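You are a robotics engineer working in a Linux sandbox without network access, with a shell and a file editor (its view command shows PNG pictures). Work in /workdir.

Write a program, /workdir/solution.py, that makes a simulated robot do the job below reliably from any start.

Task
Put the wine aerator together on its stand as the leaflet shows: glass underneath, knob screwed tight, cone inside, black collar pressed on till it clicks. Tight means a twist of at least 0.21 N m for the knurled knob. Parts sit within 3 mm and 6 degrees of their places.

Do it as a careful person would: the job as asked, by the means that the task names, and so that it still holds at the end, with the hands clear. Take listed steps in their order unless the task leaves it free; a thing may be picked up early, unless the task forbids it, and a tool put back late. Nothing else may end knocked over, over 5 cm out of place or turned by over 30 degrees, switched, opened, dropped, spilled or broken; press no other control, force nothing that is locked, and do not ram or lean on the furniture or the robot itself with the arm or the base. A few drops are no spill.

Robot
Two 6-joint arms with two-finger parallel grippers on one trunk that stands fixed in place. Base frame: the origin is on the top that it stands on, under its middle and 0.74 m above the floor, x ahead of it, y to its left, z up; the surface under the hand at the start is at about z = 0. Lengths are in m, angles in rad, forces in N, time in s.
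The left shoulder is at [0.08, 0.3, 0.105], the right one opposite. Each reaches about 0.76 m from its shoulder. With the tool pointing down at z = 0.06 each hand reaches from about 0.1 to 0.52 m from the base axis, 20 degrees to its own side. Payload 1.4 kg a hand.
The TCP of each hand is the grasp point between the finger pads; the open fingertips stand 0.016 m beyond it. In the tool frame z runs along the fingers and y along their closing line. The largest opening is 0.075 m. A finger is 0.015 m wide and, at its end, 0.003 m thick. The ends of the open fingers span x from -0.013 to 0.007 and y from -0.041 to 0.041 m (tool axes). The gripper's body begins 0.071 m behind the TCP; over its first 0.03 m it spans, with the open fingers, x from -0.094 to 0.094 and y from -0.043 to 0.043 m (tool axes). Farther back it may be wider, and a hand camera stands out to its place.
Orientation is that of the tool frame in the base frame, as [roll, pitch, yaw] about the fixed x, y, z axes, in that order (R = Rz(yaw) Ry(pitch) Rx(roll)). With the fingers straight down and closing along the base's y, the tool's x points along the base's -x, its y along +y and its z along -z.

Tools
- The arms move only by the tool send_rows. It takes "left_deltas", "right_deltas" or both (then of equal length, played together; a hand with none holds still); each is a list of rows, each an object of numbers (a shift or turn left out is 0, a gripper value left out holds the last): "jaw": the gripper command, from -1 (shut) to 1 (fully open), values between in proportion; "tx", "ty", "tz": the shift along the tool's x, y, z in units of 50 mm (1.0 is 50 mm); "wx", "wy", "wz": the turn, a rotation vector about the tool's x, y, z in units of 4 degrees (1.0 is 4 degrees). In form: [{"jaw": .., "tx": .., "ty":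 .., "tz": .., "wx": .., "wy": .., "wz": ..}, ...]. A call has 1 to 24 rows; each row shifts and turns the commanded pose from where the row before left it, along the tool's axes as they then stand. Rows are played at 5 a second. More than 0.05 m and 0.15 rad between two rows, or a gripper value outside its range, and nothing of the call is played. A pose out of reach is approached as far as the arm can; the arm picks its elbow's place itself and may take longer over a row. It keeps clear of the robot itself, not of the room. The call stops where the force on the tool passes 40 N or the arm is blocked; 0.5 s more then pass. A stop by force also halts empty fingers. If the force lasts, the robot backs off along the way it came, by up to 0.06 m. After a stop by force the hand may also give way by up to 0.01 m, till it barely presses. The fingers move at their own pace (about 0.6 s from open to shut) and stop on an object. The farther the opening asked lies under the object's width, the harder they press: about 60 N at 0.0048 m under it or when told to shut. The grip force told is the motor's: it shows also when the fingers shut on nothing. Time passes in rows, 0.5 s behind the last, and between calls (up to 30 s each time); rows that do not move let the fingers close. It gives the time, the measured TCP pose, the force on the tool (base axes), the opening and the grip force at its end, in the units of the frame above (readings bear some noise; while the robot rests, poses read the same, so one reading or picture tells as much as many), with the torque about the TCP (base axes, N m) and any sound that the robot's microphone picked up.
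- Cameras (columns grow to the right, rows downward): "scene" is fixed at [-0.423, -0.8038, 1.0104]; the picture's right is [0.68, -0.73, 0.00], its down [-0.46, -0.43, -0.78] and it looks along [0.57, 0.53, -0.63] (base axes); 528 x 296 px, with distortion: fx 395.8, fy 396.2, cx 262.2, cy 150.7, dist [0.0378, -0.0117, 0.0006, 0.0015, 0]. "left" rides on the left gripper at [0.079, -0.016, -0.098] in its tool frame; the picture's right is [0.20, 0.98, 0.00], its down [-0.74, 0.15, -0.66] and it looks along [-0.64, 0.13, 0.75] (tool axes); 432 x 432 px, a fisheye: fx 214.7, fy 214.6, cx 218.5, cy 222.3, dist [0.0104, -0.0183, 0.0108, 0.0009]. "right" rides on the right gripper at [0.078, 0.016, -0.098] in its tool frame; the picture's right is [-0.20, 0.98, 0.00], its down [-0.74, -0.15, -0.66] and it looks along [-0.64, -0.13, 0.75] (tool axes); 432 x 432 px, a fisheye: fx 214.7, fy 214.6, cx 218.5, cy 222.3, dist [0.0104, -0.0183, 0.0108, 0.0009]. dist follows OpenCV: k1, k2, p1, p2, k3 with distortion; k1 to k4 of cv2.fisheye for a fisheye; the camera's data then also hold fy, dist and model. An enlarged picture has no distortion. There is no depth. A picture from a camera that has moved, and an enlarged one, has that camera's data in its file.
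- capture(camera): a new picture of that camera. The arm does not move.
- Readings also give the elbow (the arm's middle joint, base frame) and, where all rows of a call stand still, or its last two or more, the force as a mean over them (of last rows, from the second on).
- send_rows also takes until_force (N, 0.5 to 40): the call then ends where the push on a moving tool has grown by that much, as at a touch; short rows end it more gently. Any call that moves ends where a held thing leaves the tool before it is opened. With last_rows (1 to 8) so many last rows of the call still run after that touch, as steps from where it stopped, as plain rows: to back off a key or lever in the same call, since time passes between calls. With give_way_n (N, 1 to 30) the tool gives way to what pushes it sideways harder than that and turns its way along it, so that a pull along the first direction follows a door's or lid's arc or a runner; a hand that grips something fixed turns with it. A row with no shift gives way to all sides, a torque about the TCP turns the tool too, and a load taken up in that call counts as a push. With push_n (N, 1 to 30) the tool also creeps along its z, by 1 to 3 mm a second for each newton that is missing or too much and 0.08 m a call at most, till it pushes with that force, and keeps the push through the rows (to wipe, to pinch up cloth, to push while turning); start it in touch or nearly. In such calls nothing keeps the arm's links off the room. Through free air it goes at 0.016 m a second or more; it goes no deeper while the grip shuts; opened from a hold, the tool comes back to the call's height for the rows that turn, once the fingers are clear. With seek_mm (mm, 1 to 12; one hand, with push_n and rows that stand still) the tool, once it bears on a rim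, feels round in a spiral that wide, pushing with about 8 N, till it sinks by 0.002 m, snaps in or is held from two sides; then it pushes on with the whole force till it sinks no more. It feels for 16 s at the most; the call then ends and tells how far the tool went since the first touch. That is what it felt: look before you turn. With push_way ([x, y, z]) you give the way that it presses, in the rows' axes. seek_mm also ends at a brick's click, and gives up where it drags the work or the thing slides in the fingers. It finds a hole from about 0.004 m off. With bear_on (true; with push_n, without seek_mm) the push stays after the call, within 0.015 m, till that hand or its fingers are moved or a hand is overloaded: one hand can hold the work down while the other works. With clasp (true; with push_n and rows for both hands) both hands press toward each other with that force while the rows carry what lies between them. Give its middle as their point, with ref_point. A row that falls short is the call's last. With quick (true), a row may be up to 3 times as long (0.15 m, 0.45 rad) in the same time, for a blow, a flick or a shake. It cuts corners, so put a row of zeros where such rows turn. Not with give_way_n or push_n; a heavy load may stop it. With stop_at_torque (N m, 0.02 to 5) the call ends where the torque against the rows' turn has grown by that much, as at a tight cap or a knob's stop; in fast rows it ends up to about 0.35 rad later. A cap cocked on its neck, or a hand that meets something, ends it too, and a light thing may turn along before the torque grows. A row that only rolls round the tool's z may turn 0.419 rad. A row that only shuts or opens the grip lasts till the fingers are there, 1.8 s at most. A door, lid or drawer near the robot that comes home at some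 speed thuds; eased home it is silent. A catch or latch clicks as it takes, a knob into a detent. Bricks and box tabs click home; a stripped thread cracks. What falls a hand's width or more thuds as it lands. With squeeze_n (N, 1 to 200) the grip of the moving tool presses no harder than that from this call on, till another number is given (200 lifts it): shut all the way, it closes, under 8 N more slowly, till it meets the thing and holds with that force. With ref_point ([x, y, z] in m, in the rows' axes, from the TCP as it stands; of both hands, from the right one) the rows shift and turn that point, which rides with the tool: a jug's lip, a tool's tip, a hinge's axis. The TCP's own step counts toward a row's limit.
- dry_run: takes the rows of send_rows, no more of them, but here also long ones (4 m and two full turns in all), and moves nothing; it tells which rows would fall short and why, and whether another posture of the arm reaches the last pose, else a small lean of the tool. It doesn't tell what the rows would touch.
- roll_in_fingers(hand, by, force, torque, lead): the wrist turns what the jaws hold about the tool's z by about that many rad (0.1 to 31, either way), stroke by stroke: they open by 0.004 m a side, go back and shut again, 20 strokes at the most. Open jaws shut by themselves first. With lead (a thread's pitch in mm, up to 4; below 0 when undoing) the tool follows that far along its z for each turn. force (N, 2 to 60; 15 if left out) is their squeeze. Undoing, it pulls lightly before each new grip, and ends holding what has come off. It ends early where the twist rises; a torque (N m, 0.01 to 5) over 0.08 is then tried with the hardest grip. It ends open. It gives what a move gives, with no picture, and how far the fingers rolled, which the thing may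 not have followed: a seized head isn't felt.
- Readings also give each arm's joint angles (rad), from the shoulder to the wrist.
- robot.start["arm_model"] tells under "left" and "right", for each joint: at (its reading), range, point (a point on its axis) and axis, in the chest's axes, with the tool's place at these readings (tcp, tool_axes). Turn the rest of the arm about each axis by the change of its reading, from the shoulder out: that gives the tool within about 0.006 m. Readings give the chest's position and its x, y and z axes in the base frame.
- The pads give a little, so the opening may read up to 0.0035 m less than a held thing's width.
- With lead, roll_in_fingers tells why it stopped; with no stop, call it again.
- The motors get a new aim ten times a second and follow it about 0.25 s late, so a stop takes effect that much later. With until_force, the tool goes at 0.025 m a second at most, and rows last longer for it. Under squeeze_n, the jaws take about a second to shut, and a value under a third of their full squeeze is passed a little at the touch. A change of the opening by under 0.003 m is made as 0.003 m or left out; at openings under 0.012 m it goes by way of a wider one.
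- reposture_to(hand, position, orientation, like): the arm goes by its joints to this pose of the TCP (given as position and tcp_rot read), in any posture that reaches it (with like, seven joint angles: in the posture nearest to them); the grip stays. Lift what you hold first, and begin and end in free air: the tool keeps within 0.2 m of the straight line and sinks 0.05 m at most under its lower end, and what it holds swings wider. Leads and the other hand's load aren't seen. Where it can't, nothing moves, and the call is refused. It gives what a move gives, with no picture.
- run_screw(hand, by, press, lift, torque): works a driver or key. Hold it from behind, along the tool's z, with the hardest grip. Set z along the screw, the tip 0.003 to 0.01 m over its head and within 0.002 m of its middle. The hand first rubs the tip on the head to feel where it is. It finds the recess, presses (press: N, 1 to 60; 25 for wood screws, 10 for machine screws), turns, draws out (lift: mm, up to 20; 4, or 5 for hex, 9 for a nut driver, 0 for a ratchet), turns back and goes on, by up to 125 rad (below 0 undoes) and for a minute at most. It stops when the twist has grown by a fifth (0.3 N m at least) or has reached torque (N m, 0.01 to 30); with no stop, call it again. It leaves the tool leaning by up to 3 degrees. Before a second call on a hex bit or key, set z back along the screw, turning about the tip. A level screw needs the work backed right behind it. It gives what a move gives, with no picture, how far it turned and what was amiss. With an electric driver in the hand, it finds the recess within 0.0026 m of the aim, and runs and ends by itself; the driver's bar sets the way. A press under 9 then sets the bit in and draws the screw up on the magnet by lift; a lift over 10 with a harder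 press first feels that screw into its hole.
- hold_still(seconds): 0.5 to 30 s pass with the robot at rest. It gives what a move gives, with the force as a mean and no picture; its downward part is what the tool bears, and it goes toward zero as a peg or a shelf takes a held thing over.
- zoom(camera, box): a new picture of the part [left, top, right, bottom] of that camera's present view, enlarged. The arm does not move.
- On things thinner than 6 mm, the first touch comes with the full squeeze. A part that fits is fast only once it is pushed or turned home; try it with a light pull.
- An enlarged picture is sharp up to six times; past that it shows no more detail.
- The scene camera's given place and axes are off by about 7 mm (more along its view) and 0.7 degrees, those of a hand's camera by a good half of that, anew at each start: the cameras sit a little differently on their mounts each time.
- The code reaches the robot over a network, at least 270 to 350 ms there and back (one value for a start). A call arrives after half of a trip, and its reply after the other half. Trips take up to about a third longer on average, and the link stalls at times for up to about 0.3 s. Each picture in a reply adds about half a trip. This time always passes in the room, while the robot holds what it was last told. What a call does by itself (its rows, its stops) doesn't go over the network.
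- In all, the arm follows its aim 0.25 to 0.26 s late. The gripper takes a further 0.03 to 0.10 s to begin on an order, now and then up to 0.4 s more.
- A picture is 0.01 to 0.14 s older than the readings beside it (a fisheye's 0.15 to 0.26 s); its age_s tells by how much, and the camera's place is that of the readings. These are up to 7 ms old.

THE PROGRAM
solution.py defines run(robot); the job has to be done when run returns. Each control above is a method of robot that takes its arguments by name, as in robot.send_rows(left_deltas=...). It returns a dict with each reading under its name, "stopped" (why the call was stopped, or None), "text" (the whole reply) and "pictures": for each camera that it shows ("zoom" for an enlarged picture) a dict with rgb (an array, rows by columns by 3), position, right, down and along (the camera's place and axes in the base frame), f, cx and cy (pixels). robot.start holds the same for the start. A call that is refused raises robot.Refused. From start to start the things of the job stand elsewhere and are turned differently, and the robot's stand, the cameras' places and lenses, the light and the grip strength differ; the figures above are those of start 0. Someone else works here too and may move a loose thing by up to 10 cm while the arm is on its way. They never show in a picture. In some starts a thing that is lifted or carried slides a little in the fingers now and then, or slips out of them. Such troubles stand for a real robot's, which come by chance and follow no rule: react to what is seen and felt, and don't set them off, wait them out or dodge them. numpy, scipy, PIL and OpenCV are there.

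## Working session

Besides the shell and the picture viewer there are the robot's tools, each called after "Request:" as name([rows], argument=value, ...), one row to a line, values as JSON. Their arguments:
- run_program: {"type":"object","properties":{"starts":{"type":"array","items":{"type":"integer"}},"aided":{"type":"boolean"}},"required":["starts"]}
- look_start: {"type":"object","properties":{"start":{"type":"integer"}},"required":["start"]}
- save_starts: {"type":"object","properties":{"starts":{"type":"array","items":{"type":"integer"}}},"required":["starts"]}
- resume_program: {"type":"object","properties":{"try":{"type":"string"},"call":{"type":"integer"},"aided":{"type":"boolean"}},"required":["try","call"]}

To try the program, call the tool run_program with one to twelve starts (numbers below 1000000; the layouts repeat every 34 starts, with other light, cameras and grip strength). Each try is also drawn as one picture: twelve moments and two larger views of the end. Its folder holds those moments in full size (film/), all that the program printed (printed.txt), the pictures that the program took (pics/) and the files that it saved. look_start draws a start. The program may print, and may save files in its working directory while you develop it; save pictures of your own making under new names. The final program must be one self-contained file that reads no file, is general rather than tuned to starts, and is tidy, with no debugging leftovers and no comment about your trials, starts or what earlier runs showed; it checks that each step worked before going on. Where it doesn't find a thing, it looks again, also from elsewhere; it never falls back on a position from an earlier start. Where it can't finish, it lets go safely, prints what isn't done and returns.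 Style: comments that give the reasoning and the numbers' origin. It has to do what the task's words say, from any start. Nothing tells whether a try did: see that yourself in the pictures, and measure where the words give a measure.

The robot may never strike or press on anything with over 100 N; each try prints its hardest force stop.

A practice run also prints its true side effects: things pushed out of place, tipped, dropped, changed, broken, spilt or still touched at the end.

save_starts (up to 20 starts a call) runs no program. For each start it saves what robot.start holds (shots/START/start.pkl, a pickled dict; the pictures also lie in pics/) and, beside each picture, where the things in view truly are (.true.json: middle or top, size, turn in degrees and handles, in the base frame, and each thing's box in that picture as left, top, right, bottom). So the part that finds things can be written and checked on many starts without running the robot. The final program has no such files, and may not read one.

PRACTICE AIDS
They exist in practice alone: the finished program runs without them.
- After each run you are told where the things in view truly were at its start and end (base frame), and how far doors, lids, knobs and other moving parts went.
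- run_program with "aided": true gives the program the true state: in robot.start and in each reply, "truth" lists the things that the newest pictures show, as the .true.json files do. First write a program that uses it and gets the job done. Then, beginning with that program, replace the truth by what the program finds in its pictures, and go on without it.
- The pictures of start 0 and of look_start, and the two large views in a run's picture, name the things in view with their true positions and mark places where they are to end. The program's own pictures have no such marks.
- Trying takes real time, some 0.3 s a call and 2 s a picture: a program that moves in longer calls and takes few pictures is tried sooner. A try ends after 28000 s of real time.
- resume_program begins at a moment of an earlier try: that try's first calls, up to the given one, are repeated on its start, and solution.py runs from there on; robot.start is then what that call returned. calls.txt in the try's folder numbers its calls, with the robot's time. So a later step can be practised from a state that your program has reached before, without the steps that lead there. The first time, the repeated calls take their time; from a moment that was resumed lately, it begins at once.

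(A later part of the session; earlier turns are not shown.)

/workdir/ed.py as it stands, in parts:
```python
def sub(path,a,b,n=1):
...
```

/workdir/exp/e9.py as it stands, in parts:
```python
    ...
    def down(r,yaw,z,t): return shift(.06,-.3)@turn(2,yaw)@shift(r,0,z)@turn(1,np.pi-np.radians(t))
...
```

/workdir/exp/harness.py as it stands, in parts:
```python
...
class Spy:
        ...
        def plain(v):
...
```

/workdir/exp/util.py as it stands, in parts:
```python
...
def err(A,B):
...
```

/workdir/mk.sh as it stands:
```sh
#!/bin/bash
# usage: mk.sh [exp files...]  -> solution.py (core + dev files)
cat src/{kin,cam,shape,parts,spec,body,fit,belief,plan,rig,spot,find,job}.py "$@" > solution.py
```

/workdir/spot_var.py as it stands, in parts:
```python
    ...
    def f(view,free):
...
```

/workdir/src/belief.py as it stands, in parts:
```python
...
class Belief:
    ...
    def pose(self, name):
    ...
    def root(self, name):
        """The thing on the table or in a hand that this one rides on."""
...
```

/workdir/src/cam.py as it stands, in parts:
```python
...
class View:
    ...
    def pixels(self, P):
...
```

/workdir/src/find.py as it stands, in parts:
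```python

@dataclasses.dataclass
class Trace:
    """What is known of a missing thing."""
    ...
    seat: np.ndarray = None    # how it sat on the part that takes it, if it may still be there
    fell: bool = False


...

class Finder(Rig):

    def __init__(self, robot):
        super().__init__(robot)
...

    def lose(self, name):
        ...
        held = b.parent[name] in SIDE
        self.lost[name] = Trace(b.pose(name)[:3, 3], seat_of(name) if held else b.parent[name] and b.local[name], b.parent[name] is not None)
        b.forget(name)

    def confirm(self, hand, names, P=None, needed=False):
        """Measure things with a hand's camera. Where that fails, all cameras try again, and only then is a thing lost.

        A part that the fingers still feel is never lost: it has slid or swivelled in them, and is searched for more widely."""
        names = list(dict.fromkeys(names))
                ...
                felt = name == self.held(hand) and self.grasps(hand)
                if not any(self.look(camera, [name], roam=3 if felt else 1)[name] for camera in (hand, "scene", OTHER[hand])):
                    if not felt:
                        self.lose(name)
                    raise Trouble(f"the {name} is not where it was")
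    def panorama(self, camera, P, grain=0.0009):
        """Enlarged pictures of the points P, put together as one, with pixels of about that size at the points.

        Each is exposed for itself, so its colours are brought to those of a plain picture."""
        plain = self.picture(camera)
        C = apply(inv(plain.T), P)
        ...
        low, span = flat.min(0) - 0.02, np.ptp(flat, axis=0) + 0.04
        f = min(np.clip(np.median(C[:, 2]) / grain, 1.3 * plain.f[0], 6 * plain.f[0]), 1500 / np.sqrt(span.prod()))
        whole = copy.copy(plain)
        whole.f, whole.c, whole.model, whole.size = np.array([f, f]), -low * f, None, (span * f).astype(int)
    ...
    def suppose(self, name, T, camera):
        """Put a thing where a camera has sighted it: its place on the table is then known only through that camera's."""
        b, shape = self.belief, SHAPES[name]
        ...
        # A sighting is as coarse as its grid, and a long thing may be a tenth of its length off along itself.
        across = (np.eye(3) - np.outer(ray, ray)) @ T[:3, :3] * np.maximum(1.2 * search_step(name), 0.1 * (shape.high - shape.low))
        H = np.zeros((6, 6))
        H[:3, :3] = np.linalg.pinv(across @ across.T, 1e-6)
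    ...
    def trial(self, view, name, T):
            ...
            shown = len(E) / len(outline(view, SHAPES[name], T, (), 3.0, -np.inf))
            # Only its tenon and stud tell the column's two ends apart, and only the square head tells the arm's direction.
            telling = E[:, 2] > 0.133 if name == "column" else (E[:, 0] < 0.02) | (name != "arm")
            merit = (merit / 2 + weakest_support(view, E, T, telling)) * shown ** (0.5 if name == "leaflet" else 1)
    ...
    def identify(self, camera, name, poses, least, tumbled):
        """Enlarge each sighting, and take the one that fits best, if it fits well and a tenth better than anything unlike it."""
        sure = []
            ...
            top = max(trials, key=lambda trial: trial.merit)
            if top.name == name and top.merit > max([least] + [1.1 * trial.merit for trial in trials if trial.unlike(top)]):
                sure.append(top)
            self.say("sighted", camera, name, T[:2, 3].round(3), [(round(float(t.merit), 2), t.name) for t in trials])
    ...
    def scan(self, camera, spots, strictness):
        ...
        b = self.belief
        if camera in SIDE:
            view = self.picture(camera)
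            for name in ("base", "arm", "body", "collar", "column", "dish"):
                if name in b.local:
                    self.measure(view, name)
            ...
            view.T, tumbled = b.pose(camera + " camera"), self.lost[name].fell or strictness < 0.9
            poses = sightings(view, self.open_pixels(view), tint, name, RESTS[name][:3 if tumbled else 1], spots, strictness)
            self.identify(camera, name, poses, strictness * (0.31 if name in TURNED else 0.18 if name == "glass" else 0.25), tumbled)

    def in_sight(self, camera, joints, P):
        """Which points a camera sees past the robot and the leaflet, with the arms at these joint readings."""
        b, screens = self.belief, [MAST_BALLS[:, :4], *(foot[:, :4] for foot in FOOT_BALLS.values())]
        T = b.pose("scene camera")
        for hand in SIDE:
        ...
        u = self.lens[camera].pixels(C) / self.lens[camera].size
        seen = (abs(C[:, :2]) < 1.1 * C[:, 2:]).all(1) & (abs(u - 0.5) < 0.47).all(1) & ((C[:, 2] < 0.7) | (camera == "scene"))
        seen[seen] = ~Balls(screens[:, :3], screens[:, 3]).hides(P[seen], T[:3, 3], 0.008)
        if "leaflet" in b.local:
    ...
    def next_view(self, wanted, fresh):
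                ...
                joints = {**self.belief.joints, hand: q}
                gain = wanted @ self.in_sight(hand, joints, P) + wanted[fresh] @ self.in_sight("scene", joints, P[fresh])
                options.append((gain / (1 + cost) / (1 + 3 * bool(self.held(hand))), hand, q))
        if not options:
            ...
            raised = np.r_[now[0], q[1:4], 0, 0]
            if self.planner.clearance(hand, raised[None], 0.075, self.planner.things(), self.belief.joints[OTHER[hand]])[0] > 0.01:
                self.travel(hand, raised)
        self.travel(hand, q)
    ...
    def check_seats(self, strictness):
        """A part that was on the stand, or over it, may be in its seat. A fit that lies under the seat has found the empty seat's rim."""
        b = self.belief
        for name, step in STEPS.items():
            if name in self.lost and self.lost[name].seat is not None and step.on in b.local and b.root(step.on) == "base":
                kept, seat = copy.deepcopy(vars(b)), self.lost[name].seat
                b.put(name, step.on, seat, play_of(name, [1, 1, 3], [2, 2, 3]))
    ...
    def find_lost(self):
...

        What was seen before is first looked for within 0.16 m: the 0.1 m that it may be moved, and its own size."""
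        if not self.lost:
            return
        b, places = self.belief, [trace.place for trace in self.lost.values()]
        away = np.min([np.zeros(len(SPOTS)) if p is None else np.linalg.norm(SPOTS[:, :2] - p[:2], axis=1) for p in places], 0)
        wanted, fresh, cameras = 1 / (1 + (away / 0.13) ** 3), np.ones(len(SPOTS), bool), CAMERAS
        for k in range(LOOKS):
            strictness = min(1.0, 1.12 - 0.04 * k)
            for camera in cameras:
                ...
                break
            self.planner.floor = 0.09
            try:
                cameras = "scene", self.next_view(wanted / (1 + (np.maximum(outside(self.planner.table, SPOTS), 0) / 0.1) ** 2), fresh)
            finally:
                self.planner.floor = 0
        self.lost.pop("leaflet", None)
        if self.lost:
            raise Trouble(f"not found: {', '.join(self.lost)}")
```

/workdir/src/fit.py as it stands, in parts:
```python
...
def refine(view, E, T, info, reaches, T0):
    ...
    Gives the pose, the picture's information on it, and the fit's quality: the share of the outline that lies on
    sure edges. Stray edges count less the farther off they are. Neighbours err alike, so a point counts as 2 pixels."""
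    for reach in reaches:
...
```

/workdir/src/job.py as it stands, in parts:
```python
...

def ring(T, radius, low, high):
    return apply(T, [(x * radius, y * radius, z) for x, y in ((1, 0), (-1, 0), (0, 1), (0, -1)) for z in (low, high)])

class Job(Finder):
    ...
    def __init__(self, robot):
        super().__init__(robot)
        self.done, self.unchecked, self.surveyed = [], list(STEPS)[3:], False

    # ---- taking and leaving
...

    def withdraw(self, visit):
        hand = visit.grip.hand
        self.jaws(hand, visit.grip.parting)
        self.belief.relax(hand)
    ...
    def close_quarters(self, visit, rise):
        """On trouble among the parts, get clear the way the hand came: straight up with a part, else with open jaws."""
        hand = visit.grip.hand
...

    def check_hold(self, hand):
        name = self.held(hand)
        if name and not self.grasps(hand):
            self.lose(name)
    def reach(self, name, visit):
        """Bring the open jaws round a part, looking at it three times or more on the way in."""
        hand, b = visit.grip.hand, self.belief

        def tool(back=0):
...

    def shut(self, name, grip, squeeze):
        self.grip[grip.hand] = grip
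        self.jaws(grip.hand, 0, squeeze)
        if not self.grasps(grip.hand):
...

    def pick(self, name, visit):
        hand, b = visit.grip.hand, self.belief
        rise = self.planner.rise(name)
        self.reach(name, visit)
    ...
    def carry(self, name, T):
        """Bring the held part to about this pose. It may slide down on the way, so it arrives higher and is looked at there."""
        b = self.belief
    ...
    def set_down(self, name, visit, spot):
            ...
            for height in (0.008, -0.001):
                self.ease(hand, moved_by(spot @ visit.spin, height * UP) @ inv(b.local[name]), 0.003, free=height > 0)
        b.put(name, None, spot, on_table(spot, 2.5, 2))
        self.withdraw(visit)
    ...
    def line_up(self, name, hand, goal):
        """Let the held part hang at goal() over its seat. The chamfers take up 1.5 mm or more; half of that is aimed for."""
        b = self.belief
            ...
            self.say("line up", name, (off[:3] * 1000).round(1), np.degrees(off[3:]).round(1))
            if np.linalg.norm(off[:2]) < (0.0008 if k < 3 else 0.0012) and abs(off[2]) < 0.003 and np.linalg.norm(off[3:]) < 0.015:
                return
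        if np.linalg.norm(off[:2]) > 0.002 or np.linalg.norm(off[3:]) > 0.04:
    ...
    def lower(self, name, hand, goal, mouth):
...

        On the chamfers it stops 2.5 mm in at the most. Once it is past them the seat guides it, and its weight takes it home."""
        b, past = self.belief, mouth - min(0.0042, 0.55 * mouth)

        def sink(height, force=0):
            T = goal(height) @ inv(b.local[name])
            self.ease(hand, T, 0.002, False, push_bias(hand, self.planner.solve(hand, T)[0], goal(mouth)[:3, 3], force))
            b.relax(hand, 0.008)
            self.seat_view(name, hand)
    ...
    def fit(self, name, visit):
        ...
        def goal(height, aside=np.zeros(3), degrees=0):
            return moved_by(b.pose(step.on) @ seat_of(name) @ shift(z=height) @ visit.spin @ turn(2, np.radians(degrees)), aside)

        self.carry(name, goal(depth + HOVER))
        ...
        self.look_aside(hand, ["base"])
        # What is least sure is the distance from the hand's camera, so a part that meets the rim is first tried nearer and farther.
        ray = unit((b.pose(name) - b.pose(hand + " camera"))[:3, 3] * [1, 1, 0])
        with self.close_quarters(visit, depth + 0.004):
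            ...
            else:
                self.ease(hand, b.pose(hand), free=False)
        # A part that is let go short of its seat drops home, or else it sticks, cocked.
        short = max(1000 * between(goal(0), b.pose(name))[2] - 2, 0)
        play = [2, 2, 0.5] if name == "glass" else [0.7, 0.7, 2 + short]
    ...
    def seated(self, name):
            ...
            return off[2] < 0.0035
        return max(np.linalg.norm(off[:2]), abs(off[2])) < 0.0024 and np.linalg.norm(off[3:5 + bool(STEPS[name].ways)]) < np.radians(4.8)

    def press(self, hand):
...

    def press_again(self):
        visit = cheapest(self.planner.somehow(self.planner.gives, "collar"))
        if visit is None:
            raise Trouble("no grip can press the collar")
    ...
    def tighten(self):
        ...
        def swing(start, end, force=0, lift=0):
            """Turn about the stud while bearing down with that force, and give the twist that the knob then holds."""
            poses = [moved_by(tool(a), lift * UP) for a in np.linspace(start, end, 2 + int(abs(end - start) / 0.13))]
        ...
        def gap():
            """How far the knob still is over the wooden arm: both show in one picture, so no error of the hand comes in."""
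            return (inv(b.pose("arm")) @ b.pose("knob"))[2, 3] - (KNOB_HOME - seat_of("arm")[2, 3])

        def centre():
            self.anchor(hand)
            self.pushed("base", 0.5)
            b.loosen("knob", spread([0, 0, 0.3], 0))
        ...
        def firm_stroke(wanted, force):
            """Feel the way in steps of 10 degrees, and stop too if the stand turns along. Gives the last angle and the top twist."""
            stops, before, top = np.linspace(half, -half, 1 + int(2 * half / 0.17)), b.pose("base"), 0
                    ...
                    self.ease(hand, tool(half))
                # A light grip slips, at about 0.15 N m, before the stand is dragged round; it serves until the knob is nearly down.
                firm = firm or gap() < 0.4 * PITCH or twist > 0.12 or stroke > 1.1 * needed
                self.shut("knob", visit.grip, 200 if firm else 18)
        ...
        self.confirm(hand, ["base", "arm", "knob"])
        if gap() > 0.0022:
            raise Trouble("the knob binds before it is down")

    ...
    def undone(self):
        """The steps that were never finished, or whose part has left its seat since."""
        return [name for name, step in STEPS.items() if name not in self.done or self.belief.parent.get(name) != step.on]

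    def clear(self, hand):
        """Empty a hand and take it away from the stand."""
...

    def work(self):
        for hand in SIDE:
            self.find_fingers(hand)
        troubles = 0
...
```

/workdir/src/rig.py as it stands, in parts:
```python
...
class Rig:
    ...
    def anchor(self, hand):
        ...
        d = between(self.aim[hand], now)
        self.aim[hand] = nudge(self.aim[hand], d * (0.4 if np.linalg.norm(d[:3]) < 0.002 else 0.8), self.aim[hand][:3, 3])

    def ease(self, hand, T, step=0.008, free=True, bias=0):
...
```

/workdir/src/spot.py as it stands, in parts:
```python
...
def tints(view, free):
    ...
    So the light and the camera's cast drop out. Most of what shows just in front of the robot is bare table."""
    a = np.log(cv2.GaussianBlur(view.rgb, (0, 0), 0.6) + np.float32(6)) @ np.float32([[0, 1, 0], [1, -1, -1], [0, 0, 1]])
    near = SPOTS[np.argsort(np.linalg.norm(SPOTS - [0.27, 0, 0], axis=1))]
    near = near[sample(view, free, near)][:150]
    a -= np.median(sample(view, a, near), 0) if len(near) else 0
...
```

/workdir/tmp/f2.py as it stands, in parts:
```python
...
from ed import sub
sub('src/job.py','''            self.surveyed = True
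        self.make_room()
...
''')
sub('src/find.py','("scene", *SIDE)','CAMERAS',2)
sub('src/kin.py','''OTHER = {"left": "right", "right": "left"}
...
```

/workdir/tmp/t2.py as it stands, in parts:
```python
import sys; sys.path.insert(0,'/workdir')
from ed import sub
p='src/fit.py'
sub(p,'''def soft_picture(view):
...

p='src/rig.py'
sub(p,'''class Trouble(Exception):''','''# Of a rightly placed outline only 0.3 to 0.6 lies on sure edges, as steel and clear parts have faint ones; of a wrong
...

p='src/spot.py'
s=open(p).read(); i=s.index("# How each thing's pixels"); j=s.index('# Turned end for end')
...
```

```bash
cd /workdir && cat > tmp/t3.py <<'E'
import sys; sys.path.insert(0,'/workdir')
from ed import sub
sub('src/fit.py','''    sure edges. Stray edges count less the farther off they are. Neighbours err alike, so a point counts as 2 pixels."""''','''    sure edges. Stray edges count less the farther off they are. As neighbours err alike, a point is trusted only to
    2 pixels."""''')
sub('src/rig.py','''        self.aim[hand] = nudge(self.aim[hand], d * (0.4 if np.linalg.norm(d[:3]) < 0.002 else 0.8), self.aim[hand][:3, 3])
''','''        share = 0.4 if np.linalg.norm(d[:3]) < 0.002 else 0.8
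        self.aim[hand] = nudge(self.aim[hand], share * d, self.aim[hand][:3, 3])
''')
sub('src/spot.py','''    a = np.log(cv2.GaussianBlur(view.rgb, (0, 0), 0.6) + np.float32(6)) @ np.float32([[0, 1, 0], [1, -1, -1], [0, 0, 1]])
''','''    a = np.log(cv2.GaussianBlur(view.rgb, (0, 0), 0.6) + np.float32(6))
    a = a @ np.float32([[0, 1, 0], [1, -1, -1], [0, 0, 1]])
''')
p='src/find.py'
sub(p,'''@dataclasses.dataclass
class Trace:''','''LOOKS = 10   # five raised poses for each arm cover the table in reach more than once


@dataclasses.dataclass
class Trace:''')
sub(p,'''    fell: bool = False
''','''    fell: bool = False         # whether it may lie on its side
''')
sub(p,'''class Finder(Rig):
''','''class Finder(Rig):
    """Finds the things at the start, and again whenever one has been moved or has slipped from the fingers."""
''')
sub(p,'''        self.lost[name] = Trace(b.pose(name)[:3, 3], seat_of(name) if held else b.parent[name] and b.local[name], b.parent[name] is not None)
''','''        seat = seat_of(name) if held else b.parent[name] and b.local[name]
        self.lost[name] = Trace(b.pose(name)[:3, 3], seat, b.parent[name] is not None)
''')
sub(p,'''        """Measure things with a hand's camera. Where that fails, all cameras try again, and only then is a thing lost.

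        A part that the fingers still feel is never lost: it has slid or swivelled in them, and is searched for more widely."""''','''        """Measure things with a hand's camera. Where that fails, all cameras try again; only then is a thing lost.

        Needed: the first thing has to show. A part that the fingers still feel is never lost: it has slid or swivelled
        in them, and is searched for more widely."""''')
sub(p,'''                if not any(self.look(camera, [name], roam=3 if felt else 1)[name] for camera in (hand, "scene", OTHER[hand])):
''','''                if not any(self.look(camera, [name], roam=3 if felt else 1)[name]
                           for camera in (hand, "scene", OTHER[hand])):
''')
sub(p,'''        """Enlarged pictures of the points P, put together as one, with pixels of about that size at the points.

        Each is exposed for itself, so its colours are brought to those of a plain picture."""''','''        """Enlarged pictures of the points P, put together as one, with pixels of about that size at the points.

        Halved at the end, it shows the cone's 12 mm stem over six pixels wide. Each picture is exposed for itself, so
        its colours are brought to those of a plain one."""''')
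sub(p,'''        f = min(np.clip(np.median(C[:, 2]) / grain, 1.3 * plain.f[0], 6 * plain.f[0]), 1500 / np.sqrt(span.prod()))
''','''        f = min(np.clip(np.median(C[:, 2]) / grain, 1.3 * plain.f[0], 6 * plain.f[0]), 1500 / np.sqrt(span.prod()))
''')
sub(p,'''        """Put a thing where a camera has sighted it: its place on the table is then known only through that camera's."""''','''        """Put a thing where a camera has sighted it: its place is then known only through that camera's."""''')
sub(p,'''        across = (np.eye(3) - np.outer(ray, ray)) @ T[:3, :3] * np.maximum(1.2 * search_step(name), 0.1 * (shape.high - shape.low))
''','''        across = ((np.eye(3) - np.outer(ray, ray)) @ T[:3, :3]
                  * np.maximum(1.2 * search_step(name), 0.1 * (shape.high - shape.low)))
''')
sub(p,'''            # Only its tenon and stud tell the column's two ends apart, and only the square head tells the arm's direction.
''','''            # Only its tenon and stud tell the column's ends apart, and only its square head the wooden arm's.
''')
sub(p,'''        """Enlarge each sighting, and take the one that fits best, if it fits well and a tenth better than anything unlike it."""''','''        """Enlarge each sighting and take the best, if it fits well and a tenth better than anything unlike it."""''')
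sub(p,'''            if top.name == name and top.merit > max([least] + [1.1 * trial.merit for trial in trials if trial.unlike(top)]):
''','''            if top.name == name and top.merit > max([least] + [1.1 * t.merit for t in trials if t.unlike(top)]):
''')
sub(p,'''        if camera in SIDE:
            view = self.picture(camera)
''','''        if camera in SIDE:
            # The known things in its view first tell how this camera really stands.
            view = self.picture(camera)
''')
sub(p,'''            poses = sightings(view, self.open_pixels(view), tint, name, RESTS[name][:3 if tumbled else 1], spots, strictness)
            self.identify(camera, name, poses, strictness * (0.31 if name in TURNED else 0.18 if name == "glass" else 0.25), tumbled)
''','''            rests = RESTS[name][:3 if tumbled else 1]
            poses = sightings(view, self.open_pixels(view), tint, name, rests, spots, strictness)
            # Straight edges are met by chance more often than round ones, and the glass's are faint.
            least = 0.31 if name in TURNED else 0.18 if name == "glass" else 0.25
            self.identify(camera, name, poses, strictness * least, tumbled)
''')
sub(p,'''        """Which points a camera sees past the robot and the leaflet, with the arms at these joint readings."""''','''        """Which points a camera sees past the robot and the leaflet, with the arms at these joint readings.

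        Beyond 0.7 m, or 48 degrees from its axis, a hand's camera shows too little of a small part."""''')
sub(p,'''        seen = (abs(C[:, :2]) < 1.1 * C[:, 2:]).all(1) & (abs(u - 0.5) < 0.47).all(1) & ((C[:, 2] < 0.7) | (camera == "scene"))
''','''        seen = ((abs(C[:, :2]) < 1.1 * C[:, 2:]).all(1) & (abs(u - 0.5) < 0.47).all(1)
                & ((C[:, 2] < 0.7) | (camera == "scene")))
''')
sub(p,'''                gain = wanted @ self.in_sight(hand, joints, P) + wanted[fresh] @ self.in_sight("scene", joints, P[fresh])
''','''                gain = (wanted @ self.in_sight(hand, joints, P)
                        + wanted[fresh] @ self.in_sight("scene", joints, P[fresh]))
''')
sub(p,'''            if self.planner.clearance(hand, raised[None], 0.075, self.planner.things(), self.belief.joints[OTHER[hand]])[0] > 0.01:
''','''            other = self.belief.joints[OTHER[hand]]
            if self.planner.clearance(hand, raised[None], 0.075, self.planner.things(), other)[0] > 0.01:
''')
sub(p,'''        """A part that was on the stand, or over it, may be in its seat. A fit that lies under the seat has found the empty seat's rim."""''','''        """A part that was on the stand, or over it, may be in its seat. A fit 3 mm under that is the empty seat's."""''')
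sub(p,'''            if name in self.lost and self.lost[name].seat is not None and step.on in b.local and b.root(step.on) == "base":
''','''            if (name in self.lost and self.lost[name].seat is not None
                    and step.on in b.local and b.root(step.on) == "base"):
''')
sub(p,'''        What was seen before is first looked for within 0.16 m: the 0.1 m that it may be moved, and its own size."""''','''        What was seen before is first looked for within 0.16 m: the 0.1 m that it may be moved, and its own size.
        From the fifth look on, each asks 4 % less of a sighting; a hand's camera checks it again before any grip."""''')
sub(p,'''        away = np.min([np.zeros(len(SPOTS)) if p is None else np.linalg.norm(SPOTS[:, :2] - p[:2], axis=1) for p in places], 0)
''','''        away = np.min([np.zeros(len(SPOTS)) if p is None else np.linalg.norm(SPOTS[:, :2] - p[:2], axis=1)
                       for p in places], 0)
        # Wanted: how much a spot is worth a look. Fresh: the arms have so far hidden it from the scene camera.
''')
sub(p,'''            self.planner.floor = 0.09
            try:
                cameras = "scene", self.next_view(wanted / (1 + (np.maximum(outside(self.planner.table, SPOTS), 0) / 0.1) ** 2), fresh)
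''','''            # While things are missing, the arms keep above the tallest loose part, the body with its 86 mm.
            self.planner.floor = 0.09
            try:
                beyond = np.maximum(outside(self.planner.table, SPOTS), 0)
                cameras = "scene", self.next_view(wanted / (1 + (beyond / 0.1) ** 2), fresh)
''')
sub(p,'''        self.lost.pop("leaflet", None)
''','''        # A leaflet that no camera sees is not in the way.
        self.lost.pop("leaflet", None)
''')

p='src/job.py'
sub(p,'''def ring(T, radius, low, high):
''','''# Where a part is tried in turn if it stands on its seat's rim: mm along the camera's ray, mm across, degrees about its
# axis. The steps are a little under the 1.5 mm that the chamfers take up.
PECKS = ((0, 0, 0), (0, 0, 0), (-1.3, 0, 1.3), (1.3, 0, -1.3), (0, 1.2, 1.3), (0, -1.2, -1.3),
         (-2.5, 0, 0), (2.5, 0, 0))
MOST_TROUBLES = 10   # one for each step, and one more


def ring(T, radius, low, high):
    """Points round a stretch of a frame's z axis, for a picture to hold."""
''')
sub(p,'''        self.done, self.unchecked, self.surveyed = [], list(STEPS)[3:], False
''','''        self.done, self.surveyed = [], False
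        self.unchecked = list(STEPS)[3:]   # the parts whose turn comes after the column stands
''')
sub(p,'''    def withdraw(self, visit):
''','''    def withdraw(self, visit):
        """Open the jaws and draw them back till they are clear of the part."""
''')
sub(p,'''        """On trouble among the parts, get clear the way the hand came: straight up with a part, else with open jaws."""''','''        """On trouble among the parts, get clear the way the hand came: straight up with a part, else with open jaws."""''')
sub(p,'''    def check_hold(self, hand):
''','''    def check_hold(self, hand):
        """Fingers that have closed further have lost their part."""
''')
sub(p,'''        """Bring the open jaws round a part, looking at it three times or more on the way in."""''','''        """Bring the open jaws round a part, looking at it three times or more on the way in.

        Within 1.3 mm, closing jaws hardly shove it; 5 mm off, half of their room is used up."""''')
sub(p,'''    def shut(self, name, grip, squeeze):
''','''    def shut(self, name, grip, squeeze):
        """Close the jaws on a part, and check by their opening that they have it."""
''')
sub(p,'''    def pick(self, name, visit):
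''','''    def pick(self, name, visit):
        """Take a part, lift it straight up and look at it in the fingers."""
''')
sub(p,'''        """Bring the held part to about this pose. It may slide down on the way, so it arrives higher and is looked at there."""''','''        """Bring the held part to about this pose. It may slide down on the way, so it arrives higher for a look."""''')
sub(p,'''                self.ease(hand, moved_by(spot @ visit.spin, height * UP) @ inv(b.local[name]), 0.003, free=height > 0)
''','''                self.ease(hand, moved_by(spot @ visit.spin, height * UP) @ inv(b.local[name]), 0.003, free=height > 0)
''')
sub(p,'''        """Let the held part hang at goal() over its seat. The chamfers take up 1.5 mm or more; half of that is aimed for."""''','''        """Let the held part hang at goal(). The chamfers take up 1.5 mm or more; half of that is aimed for."""''')
sub(p,'''            if np.linalg.norm(off[:2]) < (0.0008 if k < 3 else 0.0012) and abs(off[2]) < 0.003 and np.linalg.norm(off[3:]) < 0.015:
''','''            if (np.linalg.norm(off[:2]) < (0.0008 if k < 3 else 0.0012) and abs(off[2]) < 0.003
                    and np.linalg.norm(off[3:]) < 0.015):
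''')
sub(p,'''        On the chamfers it stops 2.5 mm in at the most. Once it is past them the seat guides it, and its weight takes it home."""''','''        The force readings are too coarse for this, as a few newtons already move the stand. On the chamfers a part
        stops 2.5 mm in at the most. Once it is past them the seat guides it, and its weight takes it home."""''')
sub(p,'''        def sink(height, force=0):
''','''        def sink(height, force=0):
            """Aim at this height over the seat, and give the height that the part is then seen at."""
''')
sub(p,'''            self.ease(hand, T, 0.002, False, push_bias(hand, self.planner.solve(hand, T)[0], goal(mouth)[:3, 3], force))
''','''            self.ease(hand, T, 0.002, False, push_bias(hand, self.planner.solve(hand, T)[0], goal(mouth)[:3, 3], force))
''')
sub(p,'''            return moved_by(b.pose(step.on) @ seat_of(name) @ shift(z=height) @ visit.spin @ turn(2, np.radians(degrees)), aside)
''','''            T = b.pose(step.on) @ seat_of(name) @ shift(z=height) @ visit.spin @ turn(2, np.radians(degrees))
            return moved_by(T, aside)
''')
sub(p,'''        # What is least sure is the distance from the hand's camera, so a part that meets the rim is first tried nearer and farther.
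''','''        # The distance from the hand's camera is least sure, so a part on the rim is first tried nearer and farther.
''')
sub(p,'''            else:
                self.ease(hand, b.pose(hand), free=False)
''','''            else:
                # Aimed at where it is, the hand doesn't spring away when the jaws open.
                self.ease(hand, b.pose(hand), free=False)
''')
sub(p,'''        return max(np.linalg.norm(off[:2]), abs(off[2])) < 0.0024 and np.linalg.norm(off[3:5 + bool(STEPS[name].ways)]) < np.radians(4.8)
''','''        return (max(np.linalg.norm(off[:2]), abs(off[2])) < 0.0024
                and np.linalg.norm(off[3:5 + bool(STEPS[name].ways)]) < np.radians(4.8))
''')
sub(p,'''    def press_again(self):
''','''    def press_again(self):
        """Grip a collar that sits on the body but has not clicked, and press it."""
''')
sub(p,'''            """Turn about the stud while bearing down with that force, and give the twist that the knob then holds."""''','''            """Turn about the stud while bearing down with that force, and give the twist that the knob then holds."""''')
sub(p,'''            """How far the knob still is over the wooden arm: both show in one picture, so no error of the hand comes in."""''','''            """How far the knob still is over the wooden arm. Both show in one picture, so no error of the hand counts."""''')
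sub(p,"How far the knob still is over the wooden arm. Both show in one picture, so no error of the hand counts.","How far the knob still is over the wooden arm; one picture shows both, so the hand's error drops out.")
sub(p,'''        def centre():
''','''        def centre():
            """Measure the knob anew: a grip beside its axis would drag the stand about."""
''')
sub(p,'''            """Feel the way in steps of 10 degrees, and stop too if the stand turns along. Gives the last angle and the top twist."""''','''            """Feel the way in steps of 10 degrees, and stop too if the stand turns along; then ease the twist off.

            Gives the last angle and the top twist."""''')
sub(p,'''                # A light grip slips, at about 0.15 N m, before the stand is dragged round; it serves until the knob is nearly down.
''','''                # A light grip slips, at about 0.15 N m, before it drags the stand round. It serves till the knob is
                # nearly down, the twist rises over the wrist's own 0.12 N m, or the strokes should long have sufficed.
''')
sub(p,'''        if gap() > 0.0022:
''','''        # Under the 3 mm that are allowed, by what the fit may err.
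        if gap() > 0.0022:
''')
sub(p,'''        return [name for name, step in STEPS.items() if name not in self.done or self.belief.parent.get(name) != step.on]
''','''        return [name for name, step in STEPS.items()
                if name not in self.done or self.belief.parent.get(name) != step.on]
''')
sub(p,'''    def work(self):
''','''    def work(self):
        """Go on until all is done or too much has gone wrong; either way, end with empty hands clear of the stand."""
''')
E
python tmp/t3.py; cat > fin.sh <<'E'
#!/bin/bash
# the final program: the sources without the logging lines
cd /workdir; cat src/{kin,cam,shape,parts,spec,body,fit,belief,plan,rig,spot,find,job}.py | grep -v '^ *self\.\(say\|note\)(' > ${1:-solution.py}
E
chmod +x fin.sh; ./fin.sh tmp/final.py; awk 'length>120{print FNR": "$0}' tmp/final.py; wc tmp/final.py
cat > cmp.py <<'E'
import ast,sys,difflib
def defs(d):
    s=''.join(open(f'{d}/{n}.py').read() for n in 'kin cam shape parts spec body fit belief plan rig spot find job'.split())
    t=ast.parse(s)
    for n in ast.walk(t):
        if isinstance(n,(ast.FunctionDef,ast.ClassDef,ast.Module)) and ast.get_docstring(n): n.body=n.body[1:]
    return sorted(ast.unparse(n) for n in t.body)
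a,b=('\n'.join(defs(d)).split('\n') for d in sys.argv[1:3])
for l in difflib.unified_diff(a,b,lineterm='',n=0):
    if l[0] in '+-': print(l[:150])
E
python cmp.py tmp/src_ref src
```

```text
  2502  16975 127377 tmp/final.py
--- 
+++ 
+    half: float = 0
+DRIFT = 0.004
-PLAY, DRIFT, SIZE = (0.002, 0.004, 0.008)
+PLAY = 0.002
+SIZE = 0.008
-        self.lost[name] = Trace(b.pose(name)[:3, 3], seat_of(name) if held else b.parent[name] and b.local[name], b.parent[name] is not None)
+        seat = seat_of(name) if held else b.parent[name] and b.local[name]
+        self.lost[name] = Trace(b.pose(name)[:3, 3], seat, b.parent[name] is not None)
-            if top.name == name and top.merit > max([least] + [1.1 * trial.merit for trial in trials if trial.unlike(top)]):
+            if top.name == name and top.merit > max([least] + [1.1 * t.merit for t in trials if t.unlike(top)]):
-            poses = sightings(view, self.open_pixels(view), tint, name, RESTS[name][:3 if tumbled else 1], spots, strictness)
-            self.identify(camera, name, poses, strictness * (0.31 if name in TURNED else 0.18 if name == 'glass' else 0.25), tumbled)
+            rests = RESTS[name][:3 if tumbled else 1]
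+            poses = sightings(view, self.open_pixels(view), tint, name, rests, spots, strictness)
+            least = 0.31 if name in TURNED else 0.18 if name == 'glass' else 0.25
+            self.identify(camera, name, poses, strictness * least, tumbled)
-            if self.planner.clearance(hand, raised[None], 0.075, self.planner.things(), self.belief.joints[OTHER[hand]])[0] > 0.01:
+            other = self.belief.joints[OTHER[hand]]
+            if self.planner.clearance(hand, raised[None], 0.075, self.planner.things(), other)[0] > 0.01:
-                cameras = ('scene', self.next_view(wanted / (1 + (np.maximum(outside(self.planner.table, SPOTS), 0) / 0.1) ** 2), fresh))
+                beyond = np.maximum(outside(self.planner.table, SPOTS), 0)
+                cameras = ('scene', self.next_view(wanted / (1 + (beyond / 0.1) ** 2), fresh))
-        self.done, self.unchecked, self.surveyed = ([], list(STEPS)[3:], False)
+        self.done, self.surveyed = ([], False)
+        self.unchecked = list(STEPS)[3:]
-            return moved_by(b.pose(step.on) @ seat_of(name) @ shift(z=height) @ visit.spin @ turn(2, np.radians(degrees)), aside)
+            T = b.pose(step.on) @ seat_of(name) @ shift(z=height) @ visit.spin @ turn(2, np.radians(degrees))
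+            return moved_by(T, aside)
-        grid = np.stack(np.meshgrid(*[np.arange(a, b + self.cell, self.cell) for a, b in zip(self.low, self.high)], indexing='ij'), -1)
+        ticks = [np.arange(a, b + self.cell, self.cell) for a, b in zip(self.low, self.high)]
+        grid = np.stack(np.meshgrid(*ticks, indexing='ij'), -1)
-        self.table, self.floor, self.caution = (None, 0, 1)
+        self.table = None
+        self.floor = 0
+        self.caution = 1
-        self.aim[hand] = nudge(self.aim[hand], d * (0.4 if np.linalg.norm(d[:3]) < 0.002 else 0.8), self.aim[hand][:3, 3])
+        share = 0.4 if np.linalg.norm(d[:3]) < 0.002 else 0.8
+        self.aim[hand] = nudge(self.aim[hand], share * d, self.aim[hand][:3, 3])
-    def note(self, *a):
-        pass
-
-
-    def say(self, *a):
-        pass
-        self.T = pose(Rotation.from_matrix(np.array([pic['right'], pic['down'], pic['along']]).T).as_matrix(), pic['position'])
+        axes = np.array([pic['right'], pic['down'], pic['along']]).T
+        self.T = pose(Rotation.from_matrix(axes).as_matrix(), pic['position'])
-def refine(view, E, T, info, reaches=(4, 3, 2, 1.5, 1.5), T0=None):
-    T0 = T if T0 is None else T0
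+def refine(view, E, T, info, reaches, T0):
-    if not hasattr(view, 'soft'):
+    if not hasattr(view, 'grain'):
-        view.soft = a
-    return view.soft
-    a = np.log(cv2.GaussianBlur(view.rgb, (0, 0), 0.6) + np.float32(6)) @ np.float32([[0, 1, 0], [1, -1, -1], [0, 0, 1]])
+    a = np.log(cv2.GaussianBlur(view.rgb, (0, 0), 0.6) + np.float32(6))
+    a = a @ np.float32([[0, 1, 0], [1, -1, -1], [0, 0, 1]])
```

```bash
cd /workdir
./mk.sh exp/util.py exp/harness.py exp/e17.py && python -c "
import solution" && python -c "
import sys; sys.path.insert(0,'tmp'); import final"
```

```text
(no output)
```

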